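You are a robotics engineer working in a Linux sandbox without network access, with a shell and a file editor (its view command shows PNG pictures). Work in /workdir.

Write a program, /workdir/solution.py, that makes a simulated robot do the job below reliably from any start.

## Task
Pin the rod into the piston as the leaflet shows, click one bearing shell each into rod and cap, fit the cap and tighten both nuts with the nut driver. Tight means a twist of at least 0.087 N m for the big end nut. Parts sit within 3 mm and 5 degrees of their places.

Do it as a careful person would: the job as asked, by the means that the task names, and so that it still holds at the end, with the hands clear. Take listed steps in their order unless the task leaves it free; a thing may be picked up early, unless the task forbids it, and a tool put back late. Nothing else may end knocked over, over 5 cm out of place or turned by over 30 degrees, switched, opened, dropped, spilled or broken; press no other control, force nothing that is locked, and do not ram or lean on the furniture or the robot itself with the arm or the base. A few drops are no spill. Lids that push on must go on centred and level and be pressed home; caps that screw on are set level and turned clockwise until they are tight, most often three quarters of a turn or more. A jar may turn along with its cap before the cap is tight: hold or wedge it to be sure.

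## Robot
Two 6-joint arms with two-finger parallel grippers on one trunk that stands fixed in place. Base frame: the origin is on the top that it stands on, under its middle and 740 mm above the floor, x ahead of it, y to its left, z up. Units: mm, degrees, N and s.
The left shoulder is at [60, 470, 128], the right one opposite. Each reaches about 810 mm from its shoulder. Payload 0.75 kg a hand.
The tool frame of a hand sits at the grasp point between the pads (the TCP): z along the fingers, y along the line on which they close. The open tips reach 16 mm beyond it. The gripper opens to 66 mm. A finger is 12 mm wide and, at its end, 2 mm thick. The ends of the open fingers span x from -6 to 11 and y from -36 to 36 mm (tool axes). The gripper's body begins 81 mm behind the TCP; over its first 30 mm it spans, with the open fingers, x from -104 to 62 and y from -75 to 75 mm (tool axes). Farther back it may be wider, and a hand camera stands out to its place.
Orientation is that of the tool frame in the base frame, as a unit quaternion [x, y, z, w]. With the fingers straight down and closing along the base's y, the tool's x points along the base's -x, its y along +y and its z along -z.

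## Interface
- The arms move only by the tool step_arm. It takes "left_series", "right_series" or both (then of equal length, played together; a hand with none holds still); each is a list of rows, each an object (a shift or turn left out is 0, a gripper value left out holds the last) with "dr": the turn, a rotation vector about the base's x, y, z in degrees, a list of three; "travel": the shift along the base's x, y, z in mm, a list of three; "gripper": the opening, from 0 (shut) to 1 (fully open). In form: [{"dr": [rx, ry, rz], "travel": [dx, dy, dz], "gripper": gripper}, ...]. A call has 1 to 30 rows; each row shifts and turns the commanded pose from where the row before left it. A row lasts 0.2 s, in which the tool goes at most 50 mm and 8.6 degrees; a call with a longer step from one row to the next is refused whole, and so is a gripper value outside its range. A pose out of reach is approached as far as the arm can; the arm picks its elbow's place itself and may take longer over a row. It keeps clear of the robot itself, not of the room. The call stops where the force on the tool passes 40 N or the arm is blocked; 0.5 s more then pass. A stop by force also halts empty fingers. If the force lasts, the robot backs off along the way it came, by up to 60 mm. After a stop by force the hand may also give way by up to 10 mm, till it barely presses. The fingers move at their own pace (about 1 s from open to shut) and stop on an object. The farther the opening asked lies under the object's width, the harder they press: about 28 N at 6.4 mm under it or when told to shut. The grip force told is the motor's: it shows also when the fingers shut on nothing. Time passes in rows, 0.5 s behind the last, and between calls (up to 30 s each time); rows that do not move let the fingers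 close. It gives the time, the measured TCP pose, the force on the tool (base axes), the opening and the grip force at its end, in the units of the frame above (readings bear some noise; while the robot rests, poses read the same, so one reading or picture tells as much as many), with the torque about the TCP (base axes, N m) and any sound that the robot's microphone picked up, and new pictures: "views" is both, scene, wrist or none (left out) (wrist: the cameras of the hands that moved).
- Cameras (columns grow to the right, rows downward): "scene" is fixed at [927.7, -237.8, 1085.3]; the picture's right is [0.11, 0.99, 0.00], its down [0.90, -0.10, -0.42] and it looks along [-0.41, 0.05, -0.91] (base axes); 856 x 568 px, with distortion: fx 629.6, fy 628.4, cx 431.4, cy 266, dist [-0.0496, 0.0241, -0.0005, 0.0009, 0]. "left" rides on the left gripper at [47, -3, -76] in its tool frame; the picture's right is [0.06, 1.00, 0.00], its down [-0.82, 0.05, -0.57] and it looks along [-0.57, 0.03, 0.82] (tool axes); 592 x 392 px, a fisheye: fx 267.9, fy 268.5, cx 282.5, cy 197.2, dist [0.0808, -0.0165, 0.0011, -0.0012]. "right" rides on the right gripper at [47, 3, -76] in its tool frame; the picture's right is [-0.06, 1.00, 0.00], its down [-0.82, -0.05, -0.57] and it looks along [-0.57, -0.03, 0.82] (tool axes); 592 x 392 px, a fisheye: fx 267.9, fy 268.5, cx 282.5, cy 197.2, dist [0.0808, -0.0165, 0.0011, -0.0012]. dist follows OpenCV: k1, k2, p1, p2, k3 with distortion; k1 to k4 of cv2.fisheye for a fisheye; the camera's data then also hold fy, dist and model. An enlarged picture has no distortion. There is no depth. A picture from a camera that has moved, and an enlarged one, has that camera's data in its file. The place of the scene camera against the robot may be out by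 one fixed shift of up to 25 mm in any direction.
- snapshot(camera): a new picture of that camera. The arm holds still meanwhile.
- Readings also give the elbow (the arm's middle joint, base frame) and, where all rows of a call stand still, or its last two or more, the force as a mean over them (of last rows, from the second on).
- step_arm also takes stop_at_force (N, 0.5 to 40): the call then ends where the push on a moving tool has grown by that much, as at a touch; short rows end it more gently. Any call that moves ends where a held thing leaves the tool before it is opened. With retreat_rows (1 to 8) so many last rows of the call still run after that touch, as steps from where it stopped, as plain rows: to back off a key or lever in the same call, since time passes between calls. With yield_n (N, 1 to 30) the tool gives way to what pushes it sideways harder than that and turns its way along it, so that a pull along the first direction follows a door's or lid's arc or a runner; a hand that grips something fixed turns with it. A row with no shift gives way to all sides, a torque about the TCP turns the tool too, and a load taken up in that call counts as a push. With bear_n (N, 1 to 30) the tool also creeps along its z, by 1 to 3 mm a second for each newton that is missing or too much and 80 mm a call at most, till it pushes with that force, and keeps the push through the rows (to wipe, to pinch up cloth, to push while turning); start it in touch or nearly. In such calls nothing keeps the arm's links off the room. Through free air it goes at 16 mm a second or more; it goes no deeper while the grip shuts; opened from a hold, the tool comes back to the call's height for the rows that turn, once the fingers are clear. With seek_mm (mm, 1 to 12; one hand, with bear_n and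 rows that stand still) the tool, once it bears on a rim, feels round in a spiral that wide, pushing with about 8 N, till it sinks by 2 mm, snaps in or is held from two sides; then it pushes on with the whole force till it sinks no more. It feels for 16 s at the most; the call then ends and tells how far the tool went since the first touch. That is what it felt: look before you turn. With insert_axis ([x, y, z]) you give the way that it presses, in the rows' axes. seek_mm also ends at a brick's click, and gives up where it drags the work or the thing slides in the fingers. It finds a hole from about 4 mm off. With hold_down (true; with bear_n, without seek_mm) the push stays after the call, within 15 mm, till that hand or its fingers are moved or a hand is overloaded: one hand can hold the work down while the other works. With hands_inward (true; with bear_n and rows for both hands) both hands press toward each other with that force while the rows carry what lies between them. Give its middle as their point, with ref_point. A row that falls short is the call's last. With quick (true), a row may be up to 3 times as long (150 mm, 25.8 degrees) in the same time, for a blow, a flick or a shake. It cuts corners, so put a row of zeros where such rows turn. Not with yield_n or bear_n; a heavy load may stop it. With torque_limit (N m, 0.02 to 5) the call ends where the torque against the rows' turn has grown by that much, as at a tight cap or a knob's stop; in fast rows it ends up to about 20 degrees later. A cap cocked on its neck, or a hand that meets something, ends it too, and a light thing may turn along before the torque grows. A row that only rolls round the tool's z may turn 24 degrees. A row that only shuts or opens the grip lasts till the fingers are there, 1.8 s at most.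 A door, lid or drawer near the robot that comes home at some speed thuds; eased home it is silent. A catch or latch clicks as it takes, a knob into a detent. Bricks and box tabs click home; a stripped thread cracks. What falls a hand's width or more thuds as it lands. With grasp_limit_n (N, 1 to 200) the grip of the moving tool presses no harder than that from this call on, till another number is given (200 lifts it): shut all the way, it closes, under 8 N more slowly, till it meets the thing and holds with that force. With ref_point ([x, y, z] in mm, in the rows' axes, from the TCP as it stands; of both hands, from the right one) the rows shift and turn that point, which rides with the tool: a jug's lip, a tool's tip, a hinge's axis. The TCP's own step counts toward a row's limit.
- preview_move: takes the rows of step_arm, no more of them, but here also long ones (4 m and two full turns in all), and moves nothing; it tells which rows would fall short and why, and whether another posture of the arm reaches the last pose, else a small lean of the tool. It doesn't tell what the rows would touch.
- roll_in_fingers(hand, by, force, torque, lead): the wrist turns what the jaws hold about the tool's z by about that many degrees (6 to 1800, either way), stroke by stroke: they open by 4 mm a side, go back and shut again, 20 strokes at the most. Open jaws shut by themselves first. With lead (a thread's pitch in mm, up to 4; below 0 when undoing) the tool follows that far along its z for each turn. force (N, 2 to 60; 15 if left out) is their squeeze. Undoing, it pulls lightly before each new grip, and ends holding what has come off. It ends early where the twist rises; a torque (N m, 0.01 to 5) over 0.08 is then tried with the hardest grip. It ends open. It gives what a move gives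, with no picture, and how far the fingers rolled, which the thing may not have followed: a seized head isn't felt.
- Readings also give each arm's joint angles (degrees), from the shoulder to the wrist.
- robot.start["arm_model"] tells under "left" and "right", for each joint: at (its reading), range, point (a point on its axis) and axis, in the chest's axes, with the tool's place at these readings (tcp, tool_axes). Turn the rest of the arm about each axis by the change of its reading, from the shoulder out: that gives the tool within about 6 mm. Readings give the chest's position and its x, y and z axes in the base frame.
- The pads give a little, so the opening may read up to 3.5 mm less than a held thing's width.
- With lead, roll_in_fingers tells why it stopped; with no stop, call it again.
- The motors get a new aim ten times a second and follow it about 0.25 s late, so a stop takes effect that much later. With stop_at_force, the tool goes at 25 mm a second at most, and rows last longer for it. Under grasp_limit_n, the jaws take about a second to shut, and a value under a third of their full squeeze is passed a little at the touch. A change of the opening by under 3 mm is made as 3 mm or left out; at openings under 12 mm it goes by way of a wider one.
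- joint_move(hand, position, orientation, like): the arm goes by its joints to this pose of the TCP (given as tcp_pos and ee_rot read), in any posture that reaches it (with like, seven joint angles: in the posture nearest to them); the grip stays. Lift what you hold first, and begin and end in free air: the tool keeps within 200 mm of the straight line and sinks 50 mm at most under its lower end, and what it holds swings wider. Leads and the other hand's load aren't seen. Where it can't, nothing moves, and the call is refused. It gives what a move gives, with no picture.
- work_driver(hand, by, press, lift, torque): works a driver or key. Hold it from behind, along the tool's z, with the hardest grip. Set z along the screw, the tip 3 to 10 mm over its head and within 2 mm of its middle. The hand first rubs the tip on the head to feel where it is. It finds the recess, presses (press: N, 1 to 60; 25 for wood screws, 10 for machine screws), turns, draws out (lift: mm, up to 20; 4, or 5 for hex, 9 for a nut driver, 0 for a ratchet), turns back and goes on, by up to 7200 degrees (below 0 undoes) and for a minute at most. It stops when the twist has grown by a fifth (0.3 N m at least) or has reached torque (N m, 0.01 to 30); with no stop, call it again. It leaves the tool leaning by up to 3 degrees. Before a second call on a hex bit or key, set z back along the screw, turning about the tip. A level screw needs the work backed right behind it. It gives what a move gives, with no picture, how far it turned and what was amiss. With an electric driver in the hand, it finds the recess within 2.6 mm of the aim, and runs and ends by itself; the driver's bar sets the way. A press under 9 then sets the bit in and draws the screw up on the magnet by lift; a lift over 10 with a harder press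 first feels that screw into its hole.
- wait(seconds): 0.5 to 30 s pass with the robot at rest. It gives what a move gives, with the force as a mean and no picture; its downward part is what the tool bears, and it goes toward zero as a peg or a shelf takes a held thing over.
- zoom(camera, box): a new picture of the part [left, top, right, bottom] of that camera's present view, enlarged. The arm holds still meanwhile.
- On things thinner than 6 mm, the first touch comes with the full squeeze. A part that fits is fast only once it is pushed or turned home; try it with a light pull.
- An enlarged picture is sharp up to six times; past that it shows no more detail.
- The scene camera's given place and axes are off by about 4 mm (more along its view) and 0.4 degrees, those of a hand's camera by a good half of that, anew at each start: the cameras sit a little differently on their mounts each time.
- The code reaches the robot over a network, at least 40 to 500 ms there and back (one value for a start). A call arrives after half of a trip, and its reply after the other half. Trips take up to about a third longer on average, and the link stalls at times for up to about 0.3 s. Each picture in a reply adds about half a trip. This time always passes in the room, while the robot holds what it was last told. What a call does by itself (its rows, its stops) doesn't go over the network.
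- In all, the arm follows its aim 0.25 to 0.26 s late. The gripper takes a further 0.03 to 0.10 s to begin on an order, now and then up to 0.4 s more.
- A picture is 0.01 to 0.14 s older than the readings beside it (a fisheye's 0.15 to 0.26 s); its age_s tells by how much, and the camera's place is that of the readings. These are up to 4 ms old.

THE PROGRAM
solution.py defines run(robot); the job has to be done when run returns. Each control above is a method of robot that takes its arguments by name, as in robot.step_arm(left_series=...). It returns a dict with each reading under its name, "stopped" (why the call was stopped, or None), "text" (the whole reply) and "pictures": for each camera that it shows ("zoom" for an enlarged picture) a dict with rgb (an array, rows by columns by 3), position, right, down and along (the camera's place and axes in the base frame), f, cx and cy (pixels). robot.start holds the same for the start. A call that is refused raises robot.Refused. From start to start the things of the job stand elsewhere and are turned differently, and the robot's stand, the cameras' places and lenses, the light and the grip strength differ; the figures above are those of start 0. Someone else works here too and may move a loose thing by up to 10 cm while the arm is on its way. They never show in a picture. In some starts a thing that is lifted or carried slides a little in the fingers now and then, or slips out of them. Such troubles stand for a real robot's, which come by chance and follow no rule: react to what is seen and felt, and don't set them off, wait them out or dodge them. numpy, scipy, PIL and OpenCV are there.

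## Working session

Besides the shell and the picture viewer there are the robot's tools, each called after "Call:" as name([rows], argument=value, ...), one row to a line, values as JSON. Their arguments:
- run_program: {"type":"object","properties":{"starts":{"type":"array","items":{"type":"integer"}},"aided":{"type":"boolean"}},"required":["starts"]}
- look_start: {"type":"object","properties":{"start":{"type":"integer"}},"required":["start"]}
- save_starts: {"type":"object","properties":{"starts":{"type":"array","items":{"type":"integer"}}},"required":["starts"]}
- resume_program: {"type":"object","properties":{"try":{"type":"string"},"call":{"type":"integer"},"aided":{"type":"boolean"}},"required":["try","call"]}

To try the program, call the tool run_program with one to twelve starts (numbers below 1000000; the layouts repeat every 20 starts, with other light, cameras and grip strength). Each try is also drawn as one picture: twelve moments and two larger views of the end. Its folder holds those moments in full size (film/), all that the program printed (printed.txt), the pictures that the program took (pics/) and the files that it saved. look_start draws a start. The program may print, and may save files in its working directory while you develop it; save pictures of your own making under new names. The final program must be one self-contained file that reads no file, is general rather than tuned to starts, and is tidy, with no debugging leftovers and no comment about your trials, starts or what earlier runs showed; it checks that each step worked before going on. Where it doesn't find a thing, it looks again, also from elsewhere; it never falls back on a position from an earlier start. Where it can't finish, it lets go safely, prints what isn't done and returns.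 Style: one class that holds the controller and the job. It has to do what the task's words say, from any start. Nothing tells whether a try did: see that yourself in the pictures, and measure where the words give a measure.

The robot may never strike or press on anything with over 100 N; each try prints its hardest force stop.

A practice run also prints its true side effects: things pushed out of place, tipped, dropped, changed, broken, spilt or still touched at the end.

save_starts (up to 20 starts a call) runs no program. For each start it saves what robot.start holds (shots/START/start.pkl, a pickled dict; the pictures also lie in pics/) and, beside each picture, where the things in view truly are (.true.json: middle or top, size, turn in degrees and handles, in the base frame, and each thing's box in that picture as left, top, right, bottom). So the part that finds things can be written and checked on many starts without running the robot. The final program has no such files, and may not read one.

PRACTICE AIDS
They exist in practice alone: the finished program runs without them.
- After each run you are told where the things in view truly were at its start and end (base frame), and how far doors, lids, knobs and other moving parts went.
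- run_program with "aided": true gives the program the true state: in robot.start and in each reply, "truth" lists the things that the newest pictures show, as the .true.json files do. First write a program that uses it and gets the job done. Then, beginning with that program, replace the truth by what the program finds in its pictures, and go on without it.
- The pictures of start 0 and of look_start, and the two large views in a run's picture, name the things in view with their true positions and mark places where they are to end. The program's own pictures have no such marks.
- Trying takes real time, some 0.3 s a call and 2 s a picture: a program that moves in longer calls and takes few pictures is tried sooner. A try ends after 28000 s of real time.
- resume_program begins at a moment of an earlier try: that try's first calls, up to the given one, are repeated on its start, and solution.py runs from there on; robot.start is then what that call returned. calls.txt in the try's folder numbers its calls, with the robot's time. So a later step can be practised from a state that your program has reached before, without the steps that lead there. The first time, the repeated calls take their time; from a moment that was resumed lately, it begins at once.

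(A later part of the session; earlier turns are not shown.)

```bash
cd /workdir; cat src/a_geometry.py src/b_models.py
```

```text
import functools
import itertools
from types import SimpleNamespace as Record

import cv2
import numpy as np
from scipy.linalg import block_diag
from scipy.ndimage import maximum_filter
from scipy.spatial.transform import Rotation

X, Y, Z = np.eye(3)


# ---------------------------------------------------------------- poses

def pose(shift=(0, 0, 0), turn=(0, 0, 0)):
    """A 4 x 4 pose from a shift (mm) and a rotation vector (degrees)."""
    out = np.eye(4)
    out[:3, :3] = cv2.Rodrigues(np.radians(np.asarray(turn, float)))[0]
    out[:3, 3] = shift
    return out


def frame(origin, x, y, z):
    out = np.eye(4)
    out[:3] = np.array([x, y, z, origin], float).T
    return out


def inv(T):
    out = np.eye(4)
    out[:3, :3] = T[:3, :3].T
    out[:3, 3] = -T[:3, :3].T @ T[:3, 3]
    return out


def apply(T, points):
    return np.asarray(points, float) @ T[:3, :3].T + T[:3, 3]


def turn_of(T):
    """The rotation vector of a pose, in degrees."""
    return Rotation.from_matrix(T[:3, :3]).as_rotvec(degrees=True)


def twist_of(T):
    """The six numbers from which pose() makes T."""
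    return np.r_[T[:3, 3], turn_of(T)]


def spin(axis, angles):
    """Poses that are turned about axis 0, 1 or 2, one for each angle."""
    c, s = np.cos(np.radians(angles)), np.sin(np.radians(angles))
    i, j = (axis + 1) % 3, (axis + 2) % 3
    out = np.zeros(np.shape(c) + (4, 4)) + np.eye(4)
    out[..., i, i], out[..., i, j], out[..., j, i], out[..., j, j] = c, -s, s, c
    return out


def flattened(T, height=0):
    """The part of a pose that is a slide over the table, with this share of its height."""
    out = spin(2, np.degrees(np.arctan2(T[..., 1, 0] - T[..., 0, 1], T[..., 0, 0] + T[..., 1, 1])))
    out[..., :3, 3] = T[..., :3, 3] * [1, 1, height]
    return out


def unit(v):
    v = np.asarray(v, float)
    return v / np.maximum(np.linalg.norm(v, axis=-1, keepdims=True), 1e-12)


def norm(v):
    return float(np.linalg.norm(v))


# ---------------------------------------------------------------- shapes

def loft(rings, step=1.5, bare=(), crease=24):
    """A solid through rings of corners: its faces as triangles and points along its edges.

    Rings listed in bare give no edges; edges flatter than crease degrees count as outline only.
    """
    rings = np.array(rings, float)
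    along = rings[-1].mean(0) - rings[0].mean(0)
    middle = rings[len(rings) // 2]
    if np.cross(middle, np.roll(middle, -1, 0)).sum(0) @ along < 0:
        rings = rings[:, ::-1]
    ahead = np.roll(rings, -1, 1)
    sides = unit(np.cross(ahead[1:] - rings[:-1], rings[1:] - ahead[:-1]))
    count = rings.shape[1]
    ends = [sign * unit(np.cross(rings[k], ahead[k]).sum(0)) for k, sign in ((0, -1), (-1, 1))]
    normals = np.concatenate([[np.tile(ends[0], (count, 1))], sides, [np.tile(ends[1], (count, 1))]])
    hubs = [np.tile(rings[k].mean(0), (count, 1)) for k in (0, -1)]
    triangles = np.concatenate([
        np.stack([rings[:-1], ahead[:-1], ahead[1:]], 2).reshape(-1, 3, 3),
        np.stack([rings[:-1], ahead[1:], rings[1:]], 2).reshape(-1, 3, 3),
        np.stack([hubs[0], ahead[0], rings[0]], 1), np.stack([hubs[1], rings[-1], ahead[-1]], 1)])
    facing = np.concatenate([sides.reshape(-1, 3)] * 2 + [normals[0], normals[-1]])
    shown = [k for k in range(len(rings)) if k not in bare]
    edges = np.concatenate([
        np.stack([rings, ahead, normals[:-1], normals[1:]], 2)[shown].reshape(-1, 4, 3),
        np.stack([rings[:-1], rings[1:], sides, np.roll(sides, 1, 1)], 2).reshape(-1, 4, 3)])
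    return edge_points(edges, step, crease, triangles, facing)


def edge_points(edges, step, crease, triangles=np.zeros((0, 3, 3)), facing=np.zeros((0, 3))):
    """A shape from edges given as start, end and the normals of the two faces that meet there."""
    counts = np.maximum(1, np.round(np.linalg.norm(edges[:, 1] - edges[:, 0], axis=1) / step)).astype(int)
    a, b, left, right = np.repeat(edges, counts, 0).transpose(1, 0, 2)
    share = np.concatenate([(np.arange(n) + 0.5) / n for n in counts])[:, None]
    return Record(points=a + (b - a) * share, tangents=unit(b - a), left=left, right=right,
                  sharp=(left * right).sum(1) < np.cos(np.radians(crease)),
                  triangles=triangles, facing=facing)


def lift(outline, axis, height):
    """Flat corners as points in the plane at this height along axis 0, 1 or 2."""
    return np.insert(np.asarray(outline, float), axis, height, axis=1)


def prism(outline, axis, low, high, **options):
    return loft([lift(outline, axis, low), lift(outline, axis, high)], **options)


def rectangle(u0, u1, v0, v1):
    return np.array([(u0, v0), (u1, v0), (u1, v1), (u0, v1)], float)


def block(x0, x1, y0, y1, z0, z1, **options):
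    return prism(rectangle(x0, x1, y0, y1), 2, z0, z1, **options)


def arc(radius, start=0, end=360, count=32, centre=(0, 0)):
    angles = np.radians(np.linspace(start, end, count, endpoint=abs(end - start) < 360))
    return np.c_[np.cos(angles), np.sin(angles)] * radius + centre


def lathe(profile, axis, centre=(0, 0), count=32, **options):
    """A turned solid from (radius, height) pairs."""
    return loft([lift(arc(r, count=count, centre=centre), axis, h) for r, h in profile], **options)


def marking(outline, axis, height, side, step=1.5):
    """A closed line on a face, such as the rim of a hole."""
    ring = lift(outline, axis, height)
    normal = np.tile(np.eye(3)[axis] * side, (len(ring), 1))
    shape = edge_points(np.stack([ring, np.roll(ring, -1, 0), normal, normal], 1), step, 0)
    shape.sharp[:] = True
    return shape


def moved(T, shape):
    R = T[:3, :3].T
    return Record(points=apply(T, shape.points), tangents=shape.tangents @ R, left=shape.left @ R,
                  right=shape.right @ R, sharp=shape.sharp, triangles=apply(T, shape.triangles),
                  facing=shape.facing @ R)


def joined(shapes):
    return Record(**{key: np.concatenate([vars(s)[key] for s in shapes]) for key in vars(shapes[0])})


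def trimmed(shape, keep):
    """The same solid with only some of its edge points."""
    return Record(**{key: value if key in ("triangles", "facing") else value[keep]
                     for key, value in vars(shape).items()})


# ---------------------------------------------------------------- pictures

def camera_pose(picture):
    T = frame(picture["position"], picture["right"], picture["down"], picture["along"])
    u, _, v = np.linalg.svd(T[:3, :3])
    T[:3, :3] = u @ v
    return T


def project(picture, points):
    """Pixels of points given in the camera's axes."""
    points = np.asarray(points, float).reshape(-1, 3)
    depth = np.maximum(points[:, 2:], 1e-3)
    flat = points[:, :2] / depth
    k = picture.get("dist")
    if picture.get("model") == "fisheye":
        r = np.maximum(np.linalg.norm(flat, axis=1, keepdims=True), 1e-9)
        a = np.arctan(r)
        flat = flat / r * a * (1 + k[0] * a ** 2 + k[1] * a ** 4 + k[2] * a ** 6 + k[3] * a ** 8)
    elif k is not None:
        r2 = np.minimum((flat ** 2).sum(1, keepdims=True), 2.0)
        x, y = flat[:, :1], flat[:, 1:]
        flat = (flat * (1 + k[0] * r2 + k[1] * r2 ** 2 + k[4] * r2 ** 3)
                + np.c_[2 * k[2] * x * y + k[3] * (r2 + 2 * x * x), k[2] * (r2 + 2 * y * y) + 2 * k[3] * x * y])
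    return flat * [picture["f"], picture.get("fy", picture["f"])] + [picture["cx"], picture["cy"]]


def rays(picture, pixels):
    """Unit directions, in the camera's axes, of pixels."""
    pixels = np.asarray(pixels, float).reshape(-1, 1, 2)
    K = np.array([[picture["f"], 0, picture["cx"]], [0, picture.get("fy", picture["f"]), picture["cy"]], [0, 0, 1]])
    k = np.asarray(picture.get("dist", np.zeros(5)), float)
    undo = cv2.fisheye.undistortPoints if picture.get("model") == "fisheye" else cv2.undistortPoints
    flat = undo(pixels, K, k).reshape(-1, 2)
    return unit(np.c_[flat, np.ones(len(flat))])


def hidden(points, solids, slack=0.6):
    """Which points lie behind one of the solids, all given in the camera's axes."""
    distance = np.linalg.norm(points, axis=1)
    way = (points / distance[:, None]).astype(np.float32)
    out = np.zeros(len(points), bool)
    for triangles, facing in solids:
        offset = (triangles[:, 0] * facing).sum(1)
        front = (offset < -1e-6) & (triangles[:, :, 2].max(1) > 0)
        if not front.any():
            continue
        corners, facing, offset = triangles[front], facing[front], offset[front]
        centre = corners.reshape(-1, 3).mean(0)
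        radius = np.linalg.norm(corners - centre, axis=2).max()
        near = np.nonzero(np.linalg.norm(np.cross(way, centre), axis=1) < radius)[0]
        walls = np.cross(corners, np.roll(corners, -1, 1))
        volume = (walls[:, 0] * corners[:, 2]).sum(1)
        walls = (walls * np.sign(volume)[:, None, None]).astype(np.float32)
        w = way[near]
        i, j = np.nonzero((w @ walls[:, 0].T > 0) & (w @ walls[:, 1].T > 0) & (w @ walls[:, 2].T > 0))
        reach = offset[j] / np.minimum((w[i] * facing[j]).sum(1), -1e-9)
        crossings = -np.sign(volume[j]) * (reach < distance[near[i]] - slack)
        out[near] |= np.bincount(i, crossings, len(near)) > 0.5
    return out


def visible_edges(picture, camera, bodies, spacing=4.0):
    """For each (shape, pose), the numbers of its edge points that the picture should show."""
    height, width = picture["rgb"].shape[:2]
    back = inv(camera)
    local = [back @ T for _, T in bodies]
    solids = [(apply(L, s.triangles), s.facing @ L[:3, :3].T) for (s, _), L in zip(bodies, local)]
    out = []
    for (shape, _), L in zip(bodies, local):
        sight = unit(shape.points - inv(L)[:3, 3])
        a, b = (sight * shape.left).sum(1), (sight * shape.right).sum(1)
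        index = np.nonzero((a * b < 0) | shape.sharp & (np.minimum(a, b) < 0))[0]
        points = apply(L, shape.points[index])
        pixels = project(picture, points)
        keep = ((points[:, 2] > 8) & (unit(points)[:, 2] > 0.47) & (pixels > 4).all(1)
                & (pixels < [width - 5, height - 5]).all(1)
                & (np.abs((sight[index] * shape.tangents[index]).sum(1)) < 0.97))
        index, points, pixels = index[keep], points[keep], pixels[keep]
        keep = ~hidden(points, solids)
        index, pixels = index[keep], pixels[keep]
        out.append(index[np.unique((pixels // spacing) @ [1, 4096], return_index=True)[1]])
    return out


def edge_pixels(picture, L, shape, index):
    """Pixels and picture normals of a shape's edge points, at pose L in the camera's axes."""
    pixels = project(picture, apply(L, shape.points[index]))
    along = unit(project(picture, apply(L, shape.points[index] + 0.05 * shape.tangents[index])) - pixels)
    return pixels, np.c_[-along[:, 1], along[:, 0]]


def edge_image(picture):
    """The picture as the edge search reads it: dark tones lifted, lightly smoothed."""
    if "tones" not in picture:
        picture["tones"] = cv2.GaussianBlur(16 * np.sqrt(picture["rgb"].astype(np.float32) + 6), (0, 0), 0.7)
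    return picture["tones"]


def edge_candidates(picture, pixels, normals, reach, count=4):
    """The strongest edges across each point: their offsets along the normal, and strengths."""
    offsets = np.arange(-reach - 2, reach + 3, dtype=np.float32)
    along = np.c_[normals[:, 1], -normals[:, 0]]
    profile = 0
    for side in (-2.0, -1.0, 0.0, 1.0, 2.0):
        at = ((pixels + side * along)[:, None] + offsets[None, :, None] * normals[:, None]).astype(np.float32)
        profile = profile + cv2.remap(edge_image(picture), at[..., 0], at[..., 1], cv2.INTER_LINEAR,
                                      borderMode=cv2.BORDER_REPLICATE) / 5
    slope = np.sqrt(((profile[:, 2:] - profile[:, :-2]) ** 2).mean(2)) / 2
    before, at, after = slope[:, :-2], slope[:, 1:-1], slope[:, 2:]
    peaks = np.where((at >= before) & (at > after), at, 0)
    best = np.argsort(-peaks, 1)[:, :count]
    shift = (before - after) / np.minimum(2 * (before - 2 * at + after), -1e-6)
    return (np.take_along_axis(shift.clip(-0.5, 0.5), best, 1) + best - reach,
            np.take_along_axis(peaks, best, 1))


# ---------------------------------------------------------------- the things of the job
# The world is the board's frame: its origin lies on the table under the piston's axis, x runs along
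# the wrist pin away from the robot and y along the board towards the nut driver.

BOARD_TOP, PIN_HEIGHT, ROD_LENGTH, STUD_Y, STUD_TOP, CAP_BOSS, NUT_HEIGHT = 15.0, 46.0, 120.0, 31.0, 31.0, 24.0, 9.0
SHELL_BORE, SPLIT_FACE, PITCH, SOCKET_DEPTH, HOLDER_DEPTH = 21.2, 165.3, 1.0, 8.1, 30.0
HOMES = {"piston": (0, 0, 0), "rod": (-70, -160, 151.6), "pin": (60, -150, 34.5), "cap": (-70, 160, 48),
         "shell 1": (60, -270, 46.1), "shell 2": (-40, -270, 46.1), "driver": (20, 280, BOARD_TOP)}
LOADS = {"piston": (3.4, 33), "rod": (4.0, -52), "pin": (0.8, 0), "cap": (1.6, -14), "driver": (0.6, 55)}  # N, and at which z
GROUND_BOXES = np.array([(-900, 900, -1200, 1200, -100, 0), (-170, 130, -340, 340, 0, BOARD_TOP)])


def ground_at(place):
    """The height of the board or the table under a place."""
    return BOARD_TOP * (abs(place[0] + 20) < 150 and abs(place[1]) < 340)


def both_sides(outline):
    outline = np.array(outline, float)
    return np.r_[outline, (outline * [-1, 1])[::-1]]


def mirrored(boxes, axis):
    """Boxes (x0, x1, y0, y1, z0, z1) together with their mirror images."""
    boxes = np.array(boxes, float).reshape(-1, 3, 2)
    images = boxes.copy()
    images[:, axis] = -boxes[:, axis, ::-1]
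    return np.r_[boxes, images].reshape(-1, 6)


def shifted(boxes, x, y):
    return np.array(boxes, float).reshape(-1, 6) + [x, x, y, y, 0, 0]


def blind(shape):
    """A solid that only hides what lies behind it."""
    return trimmed(shape, np.zeros(len(shape.points), bool))


def see_through(shape):
    """The edges of a solid, which hide nothing."""
    return Record(**dict(vars(shape), triangles=shape.triangles[:0], facing=shape.facing[:0]))


def model(shapes, boxes):
    """What a thing looks like, and the boxes that the hands keep out of."""
    return Record(shape=joined(shapes), boxes=np.array(boxes, float).reshape(-1, 6))


def board_model():
    def vee(width, mouth, top, bottom):
        return [(width, BOARD_TOP), (width, top), (mouth, top), (0, bottom), (-mouth, top), (-width, top),
                (-width, BOARD_TOP)]

    def at(name, *shapes):
        return moved(pose((*HOMES[name][:2], 0)), joined(shapes))

    shapes = [prism(rectangle(-170, 130, -340, 340), 2, 0, 13.5, step=4, bare=(0,)),
              marking(rectangle(108.8, 125, -85, 85), 2, 15.2, 1, step=3), block(-46, 46, -56, 56, 15, 29)]
    for s in (-1, 1):
        shapes.append(prism(np.array([(40.2, 29), (56, 29), (56, 161), (44, 161), (40.2, 153)]) * [s, 1], 0, -22, 22))
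        shapes += [prism(np.array([(11.2, 133), (22, 133), (22, 161), (15, 161), (11.2, 153)]) * [t, 1],
                         1, s * 32, s * 40.2) for t in (-1, 1)]
        shapes += [at("rod", block(-20.8, 20.8, s * 27.1, s * 39.7, 15, 129.3)),
                   at("pin", prism(vee(16.4, 8.3, 31, 23), 0, s * 12, s * 20))]
    shapes += [at("rod", block(-20.8, 20.8, -27.1, 27.1, 15, 42.7)), at("cap", block(-15.8, 15.8, -34.9, 34.9, 15, 18.3)),
               at("driver", block(-20, 20, -20, 20, 15, 45), marking(arc(8.65), 2, 45, 1))]
    shapes += [at(name, prism(vee(29.3, 21.2, 37, 16), 0, -6, 6)) for name in ("shell 1", "shell 2")]
    boxes = [[(-46, 46, -56, 56, 0, 29), (57, 63, 137, 143, 0, 20), (57, 63, 187, 193, 0, 20)],
             mirrored([(-22, 22, 40.2, 56, 0, 161), *mirrored([(11.2, 22, 32, 45, 133, 161)], 0)], 1),
             shifted([*mirrored([(-21, 21, 27, 40, 0, 130)], 1), (-21, 21, -40, 40, 0, 43)], *HOMES["rod"][:2]),
             shifted(mirrored([(12, 20, -16.4, 16.4, 0, 31)], 0), *HOMES["pin"][:2]),
             shifted((-16, 16, -35, 35, 0, 19), *HOMES["cap"][:2]),
             shifted((-20, 20, -20, 20, 0, 45), *HOMES["driver"][:2])]
    boxes += [shifted((-6, 6, -29.3, 29.3, 0, 37), *HOMES[name][:2]) for name in ("shell 1", "shell 2")]
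    return model(shapes, np.concatenate(boxes))


def piston_model():
    """It stands on its crown. A ring shuts the bore at -x, so the pin goes in at +x."""
    shapes = [lathe([(36, 15), (36, 30)], 2, count=48), marking(arc(7, centre=(0, PIN_HEIGHT)), 0, -28.8, -1)]
    for s in (-1, 1):
        boss = both_sides([(18, 30), (15.8, 55), (8, 62)])
        shapes += [see_through(prism(boss, 0, s * 10.9, s * 29)), blind(prism(boss, 0, s * 10.9, s * 27)),
                   marking(arc(10.15, centre=(0, PIN_HEIGHT)), 0, s * 29, s),
                   marking(arc(9.1, centre=(0, PIN_HEIGHT)), 0, s * 10.9, -s),
                   prism(np.r_[arc(36, 50.3, 129.7, 11), arc(31.8, 136.3, 43.7, 11)] * [1, s], 2, 30, 67)]
        webs = joined([block(s * 20, s * 22.9, t * 15, t * 24.5, 30, 56) for t in (-1, 1)])
        shapes.append(trimmed(webs, (webs.points[:, 2] > 55.9) & (np.abs(np.abs(webs.points[:, 1]) - 19) < 3.5)))
    return model(shapes, [(-35, 35, -10, 10, 15, 30), (-30, 30, -20, 20, 15, 30),
                          *mirrored([(10.9, 29, -16.5, 16.5, 15, 55), (10.9, 29, -11, 11, 15, 62),
                                     (20, 23, -25, 25, 15, 56)], 0),
                          *mirrored([(-23, 23, 22, 29, 15, 67), (-14, 14, 29, 36, 15, 67), (-20, 20, 29, 33, 15, 67)], 1)])


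def rod_model():
    """Its origin is the middle of the big end; z runs along the studs and x along the bores."""
    big_end = np.r_[[(12, -40.1), (26.3, -21.7), (39, -21.7), (39, 0)], arc(23.5, 0, -180, 25),
                    [(-39, 0), (-39, -21.7), (-26.3, -21.7), (-12, -40.1)]]
    shapes = [prism(big_end, 0, -10, 10, step=1), prism(both_sides([(12, -40.1), (8.1, -106.9)]), 0, -7, 7),
              lathe([(15.5, -10), (15.5, 10)], 0, (0, -ROD_LENGTH), step=1)]
    for s in (-1, 1):
        shapes += [lathe([(3, 0), (3, STUD_TOP - 1), (2, STUD_TOP)], 2, (0, s * STUD_Y), 16, step=0.7, crease=50),
                   marking(arc(9.1, centre=(0, -ROD_LENGTH)), 0, s * 10, s)]
    return model(shapes, [(-10, 10, -15.5, 15.5, -135.5, -104.5), (-7, 7, -11, 11, -105, -40),
                          (-10, 10, -22, 22, -40, -22),
                          *mirrored([(-10, 10, 22, 39, -22, 0), (-3, 3, 28, 34, 0, STUD_TOP)], 1)])


def cap_model():
    """Its origin is the middle of its bore; z points out of the split face."""
    arch = prism(np.r_[[(17.5, -29), (21.5, -24), (23.51, -24)], arc(23.5, 0, -180, 25),
                       [(-23.51, -24), (-21.5, -24), (-17.5, -29)]], 0, -10, 10, step=1)
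    shapes = [trimmed(arch, (np.abs(arch.points[:, 1]) < 23.2) | (arch.points[:, 2] > -3))]
    for s in (-1, 1):
        boss = prism(both_sides([(10, 23.5), (10, 35), (5, 39)]) * [1, s], 2, -CAP_BOSS, 0, step=1)
        hole = arc(3.45, count=16, centre=(0, s * STUD_Y))
        shapes += [trimmed(boss, np.abs(boss.points[:, 1]) > 23.8), marking(hole, 2, 0, 1), marking(hole, 2, -CAP_BOSS, -1)]
    return model(shapes, [(-10, 10, -21, 21, -29, -22), *mirrored([(-10, 10, 21, 39, -CAP_BOSS, 0)], 1)])


def shell_model():
    """It lies in its frame as the cap does."""
    return model([prism(np.r_[arc(23.5, 0, -180, 25), arc(SHELL_BORE, -180, 0, 25)], 0, -10.2, 10.2, step=1)]
                 + [marking(rectangle(-10.2, 10.2, s * SHELL_BORE, s * 22.3), 2, 0, 1, step=1) for s in (-1, 1)],
                 [(-10.2, 10.2, -15, 15, -23.5, -SHELL_BORE), *mirrored([(-10.2, 10.2, 17, 23.5, -16, 0)], 1)])


def pin_model():
    return model([lathe([(7.6, -28), (9, -25.75), (9, 25.75), (7.6, 28)], 0, step=1, crease=50)]
                 + [marking(arc(5.43), 0, s * 28, s) for s in (-1, 1)], (-28, 28, -9, 9, -9, 9))


def hexagon(across, height):
    """Its flats face along x."""
    return lift(arc(across / np.sqrt(3), 30, 390, 6), 2, height)


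def nut_model():
    return model([loft([hexagon(10, 0), hexagon(10, NUT_HEIGHT)], step=0.5),
                  marking(arc(3.1, count=24), 2, NUT_HEIGHT, 1, step=0.5)], (-5, 5, -5.5, 5.5, 0, NUT_HEIGHT))


def driver_model():
    """Its origin is the mouth of the socket, whose corners point along x; z runs up to the handle."""
    lobes = arc(1, count=36) * (1 - 0.07 * np.cos(np.radians(np.arange(36) * 60)))[:, None]
    handle = [lift(lobes * r, 2, z) for r, z in ((8.5, 39.2), (14.9, 45.9), (14.9, 91.8), (11.4, 98))]
    return model([loft(handle, crease=40, bare=(1, 2)), lathe([(4.3, 18.4), (4.3, 39.2)], 2, bare=(0,)),
                  lathe([(7.8, 0), (7.8, 18.4), (6.3, 19.9)], 2, step=1, crease=60)],
                 [(-15, 15, -15, 15, 39, 98), (-7.5, 7.5, -7.5, 7.5, 0, 39)])


def leaflet_model():
    """Its frame lies in its face: the origin is the middle of the foot edge and z runs up the page."""
    card = block(-2, 0, -210, 210, 0, 304, step=6)
    return model([trimmed(card, card.points[:, 0] > -0.5), marking(rectangle(-202, 202, 7, 273), 0, 0.1, 1, step=8)],
                 [(-8, 0, -210, 210, 0, 304), (-90, 0, -210, 210, 0, 130)])


RESTS = {"nut": [(np.eye(4), 60)]}
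LEAFLET_LEAN = pose((96, 0, 1), (0, -29.5, 0))


# ---------------------------------------------------------------- the hand, in the tool's axes

PAD = np.array([3.3, 0, 16.1])
FINGER_SECTIONS = [(16.1, -1.6, 8.2, 0, 0.8), (0, -7.3, 11.3, 1.7, 7.1), (-25, -16.4, 16.4, 4.3, 19.7),
                   (-40, -21.8, 19, 5.8, 26), (-46, -24, 24, 6.4, 42), (-76, -30, 22, 9, 42)]
FINGER_EDGES = [((8.23, 0.05, 16.43), (-1.6, -0.19, 15.83)), ((-1.6, -0.19, 15.83), (-19.2, 4.72, -32.8)),
                ((9.48, -0.06, 13.9), (15.86, 17.55, -20.9)), ((1.7, 1.9, -2.2), (-10.5, 5.24, -36.3)),
                ((2.1, 1.86, -1.8), (6.01, 4.0, -22.6)), ((9.0, 0.5, 12.3), (15.3, 4.08, -20.9))]
PALM_BOXES = np.array([(-22, 22, -76, 76, -111, -76), (34, 63, -17, 17, -98, -66), (-119, -60, -28, 28, -146, -89),
                       (-62, 36, -26, 26, -200, -105)], float)
CAMERA_MOUNTS = {"left": pose((47.1, -2.8, -75.5), (-28.07, -26.4, 83.6)),
                 "right": pose((46.94, 2.83, -76.07), (-26.84, -28.52, 90.2))}


def finger_rings(gap, side):
    return np.array([lift(rectangle(x0, x1, side * (gap / 2 + y0), side * (gap / 2 + y1)), 2, z)
                     for z, x0, x1, y0, y1 in FINGER_SECTIONS])


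def hand_boxes(gap):
    fingers = [(b[1], b[2], gap / 2 + a[3], gap / 2 + b[4], b[0], a[0])
               for a, b in zip(FINGER_SECTIONS, FINGER_SECTIONS[1:])]
    return np.r_[PALM_BOXES, mirrored(fingers, 1)]


@functools.cache
def hand_shape(gap):
    """The hand as something that hides things."""
    return blind(joined([loft(finger_rings(gap, s) * [1.04, 1, 1] + [0, 0, 0.6], step=99) for s in (-1, 1)]
                        + [block(*box, step=99) for box in PALM_BOXES[[0, 2, 3]]]))


def finger_lines(gap):
    """The edges of the fingers that the hand's own camera always sees."""
    lines = np.array([(np.array(line) + [0, gap / 2, 0]) * [1, s, 1] for line in FINGER_EDGES for s in (-1, 1)])
    shape = edge_points(np.concatenate([lines, np.tile(X, (len(lines), 2, 1))], 1), 1.0, 0)
    shape.left = shape.right = unit(CAMERA_MOUNTS["left"][:3, 3] - shape.points)
    shape.sharp[:] = True
    return shape
```

```bash
cd /workdir; cat src/c_fit.py src/d_arm.py
```

```text
# ---------------------------------------------------------------- fitting things to pictures
# Things form a tree: each has a pose in the frame of its parent (None is the world) and a shape. A view
# is a picture with the name of what carries its camera and the camera's pose on that.

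def lineage(things, name):
    return [] if name is None else [name] + lineage(things, things[name].parent)


def world_pose(things, name):
    return functools.reduce(np.matmul, [things[n].pose for n in lineage(things, name)[::-1]], np.eye(4))


def spread(shift, turn):
    """A covariance from the doubts in mm and in degrees, each one number or three."""
    return np.diag(np.r_[np.broadcast_to(shift, 3), np.broadcast_to(turn, 3)].astype(float) ** 2)


def carried(T):
    """The matrix that turns a small twist in a frame into the same move, told in the frame T of it."""
    R = T[:3, :3].T
    out = np.kron(np.eye(2), R)
    out[:3, 3:] = R @ np.cross(np.eye(3), T[:3, 3]).T * np.pi / 180
    return out


def edge_rows(views, things, free, used, spacing):
    """For each view, the model edges that it should show and how they move with the free things."""
    names = [name for name in things if things[name].shape is not None]
    places = {name: world_pose(things, name) for name in things}
    out = []
    for view in views:
        camera = places[view.carrier] @ view.mount
        bodies = [(things[n].shape if n in used else blind(things[n].shape), places[n]) for n in names]
        rows = []
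        for name, index in zip(names, visible_edges(view.picture, camera, bodies, spacing)):
            if not len(index):
                continue
            shape, L = things[name].shape, inv(camera) @ places[name]
            pixels, normals = edge_pixels(view.picture, L, shape, index)
            local, points = apply(L, shape.points[index]), apply(places[name], shape.points[index])
            slope = np.stack([((project(view.picture, local + 0.01 * e) - pixels) * normals).sum(1) * 100
                              for e in camera[:3, :3]], 1)
            J = [np.zeros((len(index), 0))]
            for mover in free:
                sign = (mover in lineage(things, name)) - (mover in lineage(things, view.carrier))
                R, arm = places[mover][:3, :3], points - places[mover][:3, 3]
                J += [sign * slope @ R, sign * np.cross(arm, slope) @ R * np.pi / 180]
            rows.append((pixels, normals, np.concatenate(J, 1), np.full(len(index), name, object)))
        if rows:
            out.append((view.picture, *map(np.concatenate, zip(*rows))))
    return out


def edge_evidence(rows, reach):
    """The edges found near the model's: offsets, how good each is, the Jacobian and the owners."""
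    found = [edge_candidates(picture, pixels, normals, reach, 3 + reach // 8) for picture, pixels, normals, _, _ in rows]
    offsets, strength = map(np.concatenate, zip(*found))
    quality = np.minimum(strength / 3.5, 1) ** 2 * (strength / np.maximum(strength.max(1, keepdims=True), 1e-6)) ** 0.3
    return offsets, quality, np.concatenate([r[3] for r in rows]), np.concatenate([r[4] for r in rows])


def settle_on_edges(offsets, quality, J, starts, widths, pull, stiffness):
    """Robust fits from several starts at once, against a prior at pull: moves, scores and precisions."""
    x, every = starts, np.arange(len(J))
    outer = (J[:, :, None] * J[:, None, :]).reshape(len(J), -1)
    offsets, quality = offsets.astype(np.float32), quality.astype(np.float32)
    for share in (0.5, 0.3, 0.2, 0.12, 0.07, 0.03, 0, 0):
        scale = np.maximum(share * widths, 1.1).astype(np.float32)
        miss = (offsets - (x @ J.T).astype(np.float32)[:, :, None]) / scale[:, None]
        weight = quality / (1 + miss * miss) ** 2
        chosen = weight.argmax(2)
        weight = weight.max(2)
        trust = weight / (3 * scale ** 2)
        precision = (trust @ outer).reshape(len(x), J.shape[1], -1) + stiffness
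        x = np.linalg.solve(precision, ((trust * offsets[every, chosen]) @ J + stiffness @ pull)[..., None])[..., 0]
    return x, weight.sum(1) / 2 - ((x - pull) @ stiffness * (x - pull)).sum(1) / 2, precision


def fit(views, things, free, prior, used, seed=0, tries=40):
    """Fits the free things to the pictures' edges; prior is the covariance of their twists, each in its own frame.

    Only the edges of the used things count, and a seed above 0 begins at a random place. Returns the poses, their
    twists and covariance, a score and, for each used thing, the share and the number of edge points that met an edge.
    """
    stiffness, doubt, dice = np.linalg.inv(prior), prior, np.random.default_rng(seed)
    expected = {name: things[name].pose for name in free}
    things = {name: Record(**vars(thing)) for name, thing in things.items()}
    result = Record(covariance=prior, score=0.0, match={})
    if seed:
        doubt = prior / 2
        for name, twist in zip(free, dice.multivariate_normal(np.zeros(len(prior)), prior).reshape(-1, 2, 3)):
            things[name].pose = things[name].pose @ pose(*twist)
    for _ in range(5):
        rows = edge_rows(views, things, free, used, 4.0)
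        if not rows:
            break
        J = np.concatenate([r[3] for r in rows])
        widths = np.sqrt((J @ doubt * J).sum(1))
        reach = int(np.clip(2.5 * np.percentile(widths, 80), 4, 48))
        offsets, quality, J, owners = edge_evidence(rows, reach)
        pull = np.concatenate([twist_of(inv(things[name].pose) @ expected[name]) for name in free])
        starts = dice.multivariate_normal(np.zeros(len(pull)), doubt, tries if reach > 5 else 1, check_valid="ignore")
        starts[0] = 0
        moves, scores, precisions = settle_on_edges(offsets, quality, J, starts, widths, pull, stiffness)
        best = scores.argmax()
        for k, name in enumerate(free):
            things[name].pose = things[name].pose @ pose(*moves[best, 6 * k:6 * k + 6].reshape(2, 3))
        met = ((np.abs(offsets - (J @ moves[best])[:, None]) < 1.3) & (quality > 0.25)).any(1)
        result = Record(covariance=np.linalg.inv(precisions[best]), score=float(scores[best]),
                        match={name: (float(met[owners == name].mean()), int(met[owners == name].sum()))
                               for name in set(owners)})
        if reach <= 6 and np.percentile(np.abs(J @ moves[best]), 90) < 1.5:
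            break
        doubt = 0.05 * doubt + 0.05 * np.outer(moves[best], moves[best]) + result.covariance
    result.poses = {name: things[name].pose for name in free}
    result.twists = np.concatenate([twist_of(inv(expected[name]) @ things[name].pose) for name in free])
    return result


def edge_maps(picture, tolerance):
    """For eight directions, how clearly an edge with that normal passes near each pixel."""
    tones = edge_image(picture)
    gx, gy = (cv2.Sobel(tones, cv2.CV_32F, *order) / 8 for order in ((1, 0), (0, 1)))
    xx, xy, yy = (cv2.GaussianBlur(p.mean(2), (0, 0), 1) for p in (gx * gx, gx * gy, gy * gy))
    maps = []
    for angle in np.arange(8) * np.pi / 8:
        c, s = np.float32([np.cos(angle), np.sin(angle)])
        power = np.maximum(c * c * xx + 2 * c * s * xy + s * s * yy, 0)
        edge = np.minimum(np.sqrt(power) / 6, 1) * (power / (xx + yy + 0.5)) ** 5
        edge = cv2.GaussianBlur(cv2.dilate(edge, np.ones((2 * tolerance + 1,) * 2)), (0, 0), 0.6 * tolerance + 0.3)
        edge = edge - 0.7 * cv2.blur(edge, (12 * tolerance + 13,) * 2)
        edge[[0, -1]], edge[:, [0, -1]] = 0, 0
        maps.append(edge)
    return np.array(maps)


def search_plane(picture, camera, shape, base, xs, ys, yaws, tolerance, count, covers=(), points=200):
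    """The best few places for a shape that stands at pose(x, y, yaw) @ base, in a picture without distortion."""
    maps = edge_maps(picture, tolerance)
    height, width = maps.shape[1:]
    K = np.array([[picture["f"], 0, picture["cx"]], [0, picture.get("fy", picture["f"]), picture["cy"]], [0, 0, 1]])
    grid = np.stack(np.meshgrid(xs, ys, [0]), -1).reshape(-1, 3).astype(float)
    middle = grid.mean(0)
    offsets = ((grid - middle) @ camera[:3, :3] @ K.T).astype(np.float32)
    everywhere = dict(picture, rgb=np.zeros((9999, 9999, 0)), cx=5000, cy=5000)
    scores = []
    for yaw in yaws:
        T = pose(middle, (0, 0, yaw)) @ base
        index = visible_edges(everywhere, camera, [(shape, T), *covers], 2.0 * tolerance)[0]
        index = index[::len(index) // points + 1]
        normals = edge_pixels(picture, inv(camera) @ T, shape, index)[1]
        bins = np.round(np.arctan2(normals[:, 1], normals[:, 0]) * 8 / np.pi).astype(int) % 8
        u, v, w = (apply(inv(camera) @ T, shape.points[index]) @ K.T).astype(np.float32).T[:, :, None] + offsets.T[:, None]
        w = np.maximum(w, 1)
        column, row = (u / w + 0.5).clip(0, width - 1).astype(int), (v / w + 0.5).clip(0, height - 1).astype(int)
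        scores.append(maps[bins[:, None], row, column].sum(0) / max(len(index), 1))
    scores = np.array(scores).reshape(len(yaws), len(ys), len(xs))
    peaks = np.argwhere(scores == maximum_filter(scores, 5))
    peaks = peaks[np.argsort(-scores[tuple(peaks.T)])[:count]]
    return [(pose((xs[i], ys[j], 0), (0, 0, yaws[k])) @ base, float(scores[k, j, i])) for k, j, i in peaks]


def brass_spots(picture, camera, height):
    """The places at this height where something small and brass coloured shows, the clearest first."""
    red, green, blue = np.log(picture["rgb"].astype(np.float32) + 10).transpose(2, 0, 1)
    brass = green - blue - 2 * np.maximum(red - green - 0.38, 0) - np.maximum(green - red, 0)
    grid = np.stack(np.meshgrid(np.arange(-300, 230, 1.5), np.arange(-460, 460, 1.5), [height]), -1)[:, :, 0]
    local = apply(inv(camera), grid)
    pixels = project(picture, local).reshape(*grid.shape[:2], 2).astype(np.float32)
    pixels[unit(local)[..., 2] < 0.5] = -9
    flat = cv2.remap(brass, pixels, None, cv2.INTER_LINEAR, borderMode=cv2.BORDER_REPLICATE)
    flat = cv2.GaussianBlur(flat, (0, 0), 1.5)
    score = flat - cv2.morphologyEx(flat, cv2.MORPH_OPEN, cv2.getStructuringElement(cv2.MORPH_ELLIPSE, (17, 17)))
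    score = np.minimum(score, flat - np.median(flat[90:520, 90:280]))
    score[((pixels < 2) | (pixels > np.array(picture["rgb"].shape[1::-1]) - 3)).any(2)] = 0
    peaks = (score == maximum_filter(score, 11)) & (score > 0.12)
    return sorted(zip(score[peaks], grid[peaks]), key=lambda spot: -spot[0])


def straightened(picture):
    """The scene picture without its lens distortion."""
    K = np.array([[picture["f"], 0, picture["cx"]], [0, picture.get("fy", picture["f"]), picture["cy"]], [0, 0, 1]])
    flat = {key: value for key, value in picture.items() if key not in ("dist", "model", "tones")}
    return dict(flat, rgb=cv2.undistort(np.ascontiguousarray(picture["rgb"]), K, np.array(picture.get("dist", np.zeros(5)))))


# ---------------------------------------------------------------- the arms
# A posture is six joint angles in degrees, told as for the right arm. Functions of postures take any number of them.

SIDES = ("left", "right")
OTHER = {"left": "right", "right": "left"}
SHOULDERS = {"left": np.array([60.0, 470, 128]), "right": np.array([60.0, -470, 128])}
ELBOW, FOREARM, HAND_LENGTH = np.array([60.0, 0, 300]), 300.0, 199.7
JOINT_RANGE = np.array([(-150, 150), (-95, 64), (33, 165), (-168, 168), (12, 112), (-168, 168)], float)
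JOINT_SIGNS = {"left": np.array([-1, 1, 1, -1, 1, -1]), "right": np.ones(6)}
LEVERS = np.array([9, 9, 7, 3, 4, 2.0])
COMPLIANCE = np.array([0.55, 0.2, 0.18, 0.73, 0.39, 2.6])
ARM_BOXES = [np.array([(-20, 20, -20, 20, 60, 280), (-25, 90, -35, 35, 270, 335)], float),
             np.array([(-25, 25, -25, 25, 0, 170), (-32, 32, -32, 32, 170, 320)], float)]
ROOM_BOXES = np.array([(-70, 70, -70, 70, 0, 900), (-300, 480, -1100, -640, 0, 320)], float)
FOOT_BOXES = np.array([(-100, 100, -100, 100, -128, -90), (-55, 55, -55, 55, -90, 45)], float)


def links(side, posture):
    """The poses of upper arm, forearm and tool in the base frame."""
    q = np.asarray(posture, float).T
    upper = pose(SHOULDERS[side]) @ spin(2, q[0]) @ spin(1, q[1])
    fore = upper @ pose(ELBOW) @ spin(1, q[2])
    return upper, fore, fore @ pose(FOREARM * Z) @ spin(2, q[3]) @ spin(1, q[4]) @ spin(2, q[5]) @ pose(HAND_LENGTH * Z)


def tool_pose(side, posture):
    return links(side, posture)[2]


def jacobian(side, posture):
    """The tool's twist, in its own axes, for a degree of each joint."""
    back = inv(tool_pose(side, posture))
    return np.array([twist_of(back @ T) * 100 for T in tool_pose(side, posture + 0.01 * np.eye(6))]).T


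def posture_for(side, T):
    """The posture that gives the tool this pose in the base frame, with a straight elbow where it is too far."""
    x, y, z = (T[..., :3, 3] - HAND_LENGTH * T[..., :3, 2] - SHOULDERS[side]).T
    upper, offset = norm(ELBOW), np.degrees(np.arctan2(ELBOW[0], ELBOW[2]))
    bend = np.arccos(np.clip((x * x + y * y + z * z - upper ** 2 - FOREARM ** 2) / (2 * upper * FOREARM), -1, 1))
    lean = np.arctan2(np.hypot(x, y), z) - np.arctan2(FOREARM * np.sin(bend), upper + FOREARM * np.cos(bend))
    heading, lean, bend = np.degrees([np.arctan2(y, x), lean, bend])
    W = spin(1, -lean - bend) @ spin(2, -heading) @ T
    wrist = np.degrees([np.arctan2(W[..., 1, 2], W[..., 0, 2]), np.arccos(W[..., 2, 2].clip(-1, 1)),
                        np.arctan2(W[..., 2, 1], -W[..., 2, 0])])
    return np.array([heading, lean - offset, bend + offset, *wrist]).T


def joint_room(posture):
    """How many degrees the nearest joint is from the end of its range."""
    return np.minimum(posture - JOINT_RANGE[:, 0], JOINT_RANGE[:, 1] - posture).min(-1)


def sag(posture):
    """How far the joints hang beyond their command under the arm's weight."""
    upper, fore, tool = (T[..., :3, :3] for T in links("right", posture))
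    hand, across = tool @ [-0.1, 0, 1], upper[..., 1]
    axes = Z, across, across, fore[..., 2], unit(np.cross(fore[..., 2], tool[..., 2])), tool[..., 2]
    loads = (hand, upper @ [0.21, 0, 0.83] + 0.56 * fore[..., 2] + 0.13 * hand, 0.44 * fore[..., 2] + 0.09 * hand,
             0.43 * hand, 0.23 * hand, 1.7 * hand)
    return np.stack([np.cross(load, axis)[..., 2] for axis, load in zip(axes, loads)], -1)


def slack(posture, moves):
    """How far the command has to lead each joint to get it through its friction, on moves of this size."""
    full = [0.15, 0.28, 0.48, 0.19, 0.23, 0.18] + np.abs(sag(posture)) * [0, 0.5, 0, 0.2, 0, 0]
    return full - [-0.02, 0.12, 0.16, 0.16, 0.15, 0.1] * np.exp(-np.abs(moves) / [0.15, 0.2, 0.3, 0.3, 0.3, 0.3])


def give(side, posture, force, point=PAD):
    """How far the joints give under a force, told in the tool's axes, on a point of the tool."""
    return COMPLIANCE * (jacobian(side, posture).T @ np.r_[force * 0.0573, np.cross(point, force) / 1000])


def read_pose(reply, side):
    return pose(reply[side + "_tcp_pos"], Rotation.from_quat(reply[side + "_ee_rot"]).as_rotvec(degrees=True))


def read_posture(reply, side):
    """The joint readings, made finer by the reading of the tool's pose."""
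    q = np.delete(np.array(reply[side + "_joint angles"], float), 2) * JOINT_SIGNS[side]
    weights = 1 / np.array([0.1, 0.1, 0.1, 0.04, 0.04, 0.04])
    miss = twist_of(inv(tool_pose(side, q)) @ read_pose(reply, side))
    return q + np.linalg.lstsq(np.r_[jacobian(side, q) * weights[:, None], np.eye(6) / 0.04],
                               np.r_[miss * weights, np.zeros(6)], rcond=None)[0]


# ---------------------------------------------------------------- keeping clear

def box_points(boxes, step):
    """Points all over the faces of boxes."""
    out = []
    for box in boxes:
        grid = np.stack(np.meshgrid(*[np.linspace(a, b, int((b - a) / step) + 2) for a, b in box.reshape(3, 2)]), -1)
        grid = grid.reshape(-1, 3)
        out.append(grid[np.isclose(np.repeat(grid, 2, 1), box).any(1)])
    return np.concatenate(out)


def bundled(points, pads, size=16):
    """A body of points, each with a padding, sorted into small bundles that can be passed over when far."""
    groups = [np.arange(len(points))]
    while max(map(len, groups)) > size:
        group = groups.pop(int(np.argmax([len(g) for g in groups])))
        groups += np.array_split(group[np.argsort(points[group, np.ptp(points[group], axis=0).argmax()])], 2)
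    index = np.array([np.resize(g, size) for g in groups])
    points, pads = points[index].astype(np.float32), np.broadcast_to(pads, len(points))[index].astype(np.float32)
    centres = points.mean(1)
    return Record(points=points, pads=pads, centres=centres,
                  radii=(np.linalg.norm(points - centres[:, None], axis=2) + pads).max(1))


@functools.cache
def hand_body(gap):
    """The hand, padded the more the farther from the fingertips."""
    heights = np.r_[16.1, 13:-10:-3, -12:-77:-6]
    sections = np.array(FINGER_SECTIONS)[::-1]
    sections = np.array([heights] + [np.interp(heights, sections[:, 0], sections[:, k]) for k in range(1, 5)]).T
    points = [box_points([np.array([x0, x1, gap / 2 + y0, gap / 2 + y1, z, z])], 4 if z > -12 else 9)
              for z, x0, x1, y0, y1 in sections]
    points = np.unique(np.concatenate(points), axis=0)
    points = np.r_[points, points * [1, -1, 1], box_points(PALM_BOXES, 16)]
    return bundled(points, 0.045 * (PAD[2] - points[:, 2]))


ARM_BODIES = [bundled(box_points(boxes, 22), 8.0) for boxes in ARM_BOXES]


def obstacles(placed):
    """(pose, boxes) pairs as the ways into each box's own frame and its half sizes."""
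    boxes = [(T, box.reshape(3, 2)) for T, some in placed for box in np.asarray(some, float).reshape(-1, 6)]
    return Record(back=np.array([inv(T @ pose(box.mean(1))) for T, box in boxes], np.float32)[:, :3],
                  half=np.array([np.ptp(box, axis=1) / 2 for _, box in boxes], np.float32))


def box_distance(points, half):
    beyond = np.abs(points) - half
    outside = np.maximum(beyond, 0)
    inside = np.minimum(np.maximum(np.maximum(beyond[..., 0], beyond[..., 1]), beyond[..., 2]), 0)
    return np.sqrt(np.einsum("...i,...i", outside, outside)) + inside


def clearance(poses, body, boxes, far):
    """How near a body comes to the boxes at each of its poses, up to the distance far."""
    local = boxes.back @ poses.reshape(-1, 1, 4, 4).astype(np.float32)
    out = np.full(len(local), float(far))
    middle = body.centres.mean(0)
    size = (np.linalg.norm(body.centres - middle, axis=1) + body.radii).max()
    n, b = np.nonzero(box_distance(local[..., :3] @ middle + local[..., 3], boxes.half) < size + far)
    R, shift, half = local[n, b, :, :3].transpose(0, 2, 1), local[n, b, None, :, 3], boxes.half[b, None]
    k, c = np.nonzero(box_distance(body.centres @ R + shift, half) < body.radii + far)
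    np.minimum.at(out, n[k], (box_distance(body.points[c] @ R[k] + shift[k], half[k]) - body.pads[c]).min(1))
    return out


OWN_FOREARM = obstacles([(np.eye(4), (-25, 25, -25, 25, 0, 215))])


def arm_clearance(side, postures, base, boxes, far):
    """How near the links of an arm on this base come to the boxes, or its hand to them."""
    upper, fore, tool = links(side, np.atleast_2d(postures))
    return np.min([clearance(base @ upper, ARM_BODIES[0], boxes, far), clearance(base @ fore, ARM_BODIES[1], boxes, far),
                   clearance(np.linalg.solve(fore, tool), hand_body(66), OWN_FOREARM, max(far - 20, 0)) + 20], 0)


def between(a, b, step):
    """Postures from a to b, without a, about step mm apart."""
    return np.linspace(a, b, int(norm((b - a) * LEVERS) / step) + 2)[1:]


def plan_path(start, goal, room, margin):
    """Postures between which the arm can go straight and keep the margin (less near ends that have less), or None."""
    ends = np.array([start, goal])
    have = room(ends) - 0.5
    dice = np.random.default_rng(0)

    def free_part(a, b):
        way = between(a, b, 14)
        away = np.linalg.norm((way[:, None] - ends) * LEVERS, axis=2)
        good = room(way) >= np.minimum(margin, (have + 0.15 * np.maximum(away - 25, 0)).min(1))
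        return way if good.all() else way[:good.argmin()]

    def free(a, b):
        way = free_part(a, b)
        return len(way) and np.allclose(way[-1], b)

    def grow(tree, aim):
        near = min(tree, key=lambda path: norm((path[-1] - aim) * LEVERS))
        way = free_part(near[-1], aim)
        arrived = len(way) and np.allclose(way[-1], aim)
        if len(way) > 2 or arrived:
            tree.append(near + [way[-1 if arrived else -2]])
        return arrived

    trees = [[start]], [[goal]]
    path = [start, goal] if free(start, goal) else None
    for count in range(400 * (path is None)):
        tree, other = trees[count % 2], trees[1 - count % 2]
        aim = start + (goal - start) * dice.random() + dice.normal(size=6) * (40 + count) / np.sqrt(LEVERS * 3)
        aim = (aim - [0, 15, 0, 0, 0, 0]).clip(*JOINT_RANGE.T)
        grow(tree, aim)
        if len(tree) > 1 and grow(other, tree[-1][-1]):
            path = trees[0][-1] + trees[1][-1][-2::-1]
            break
    for _ in range(30 * (path is not None and len(path) > 2)):
        i, j = np.sort(dice.choice(len(path) - 1, 2, replace=False))
        a, b = (path[k] + (path[k + 1] - path[k]) * share
                for k, share in zip((i, j), dice.uniform(-0.3, 1.3, 2).clip(0, 1)))
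        if free(a, b):
            path = path[:i + 1] + [a, b] + path[j + 1:]
    return path
```

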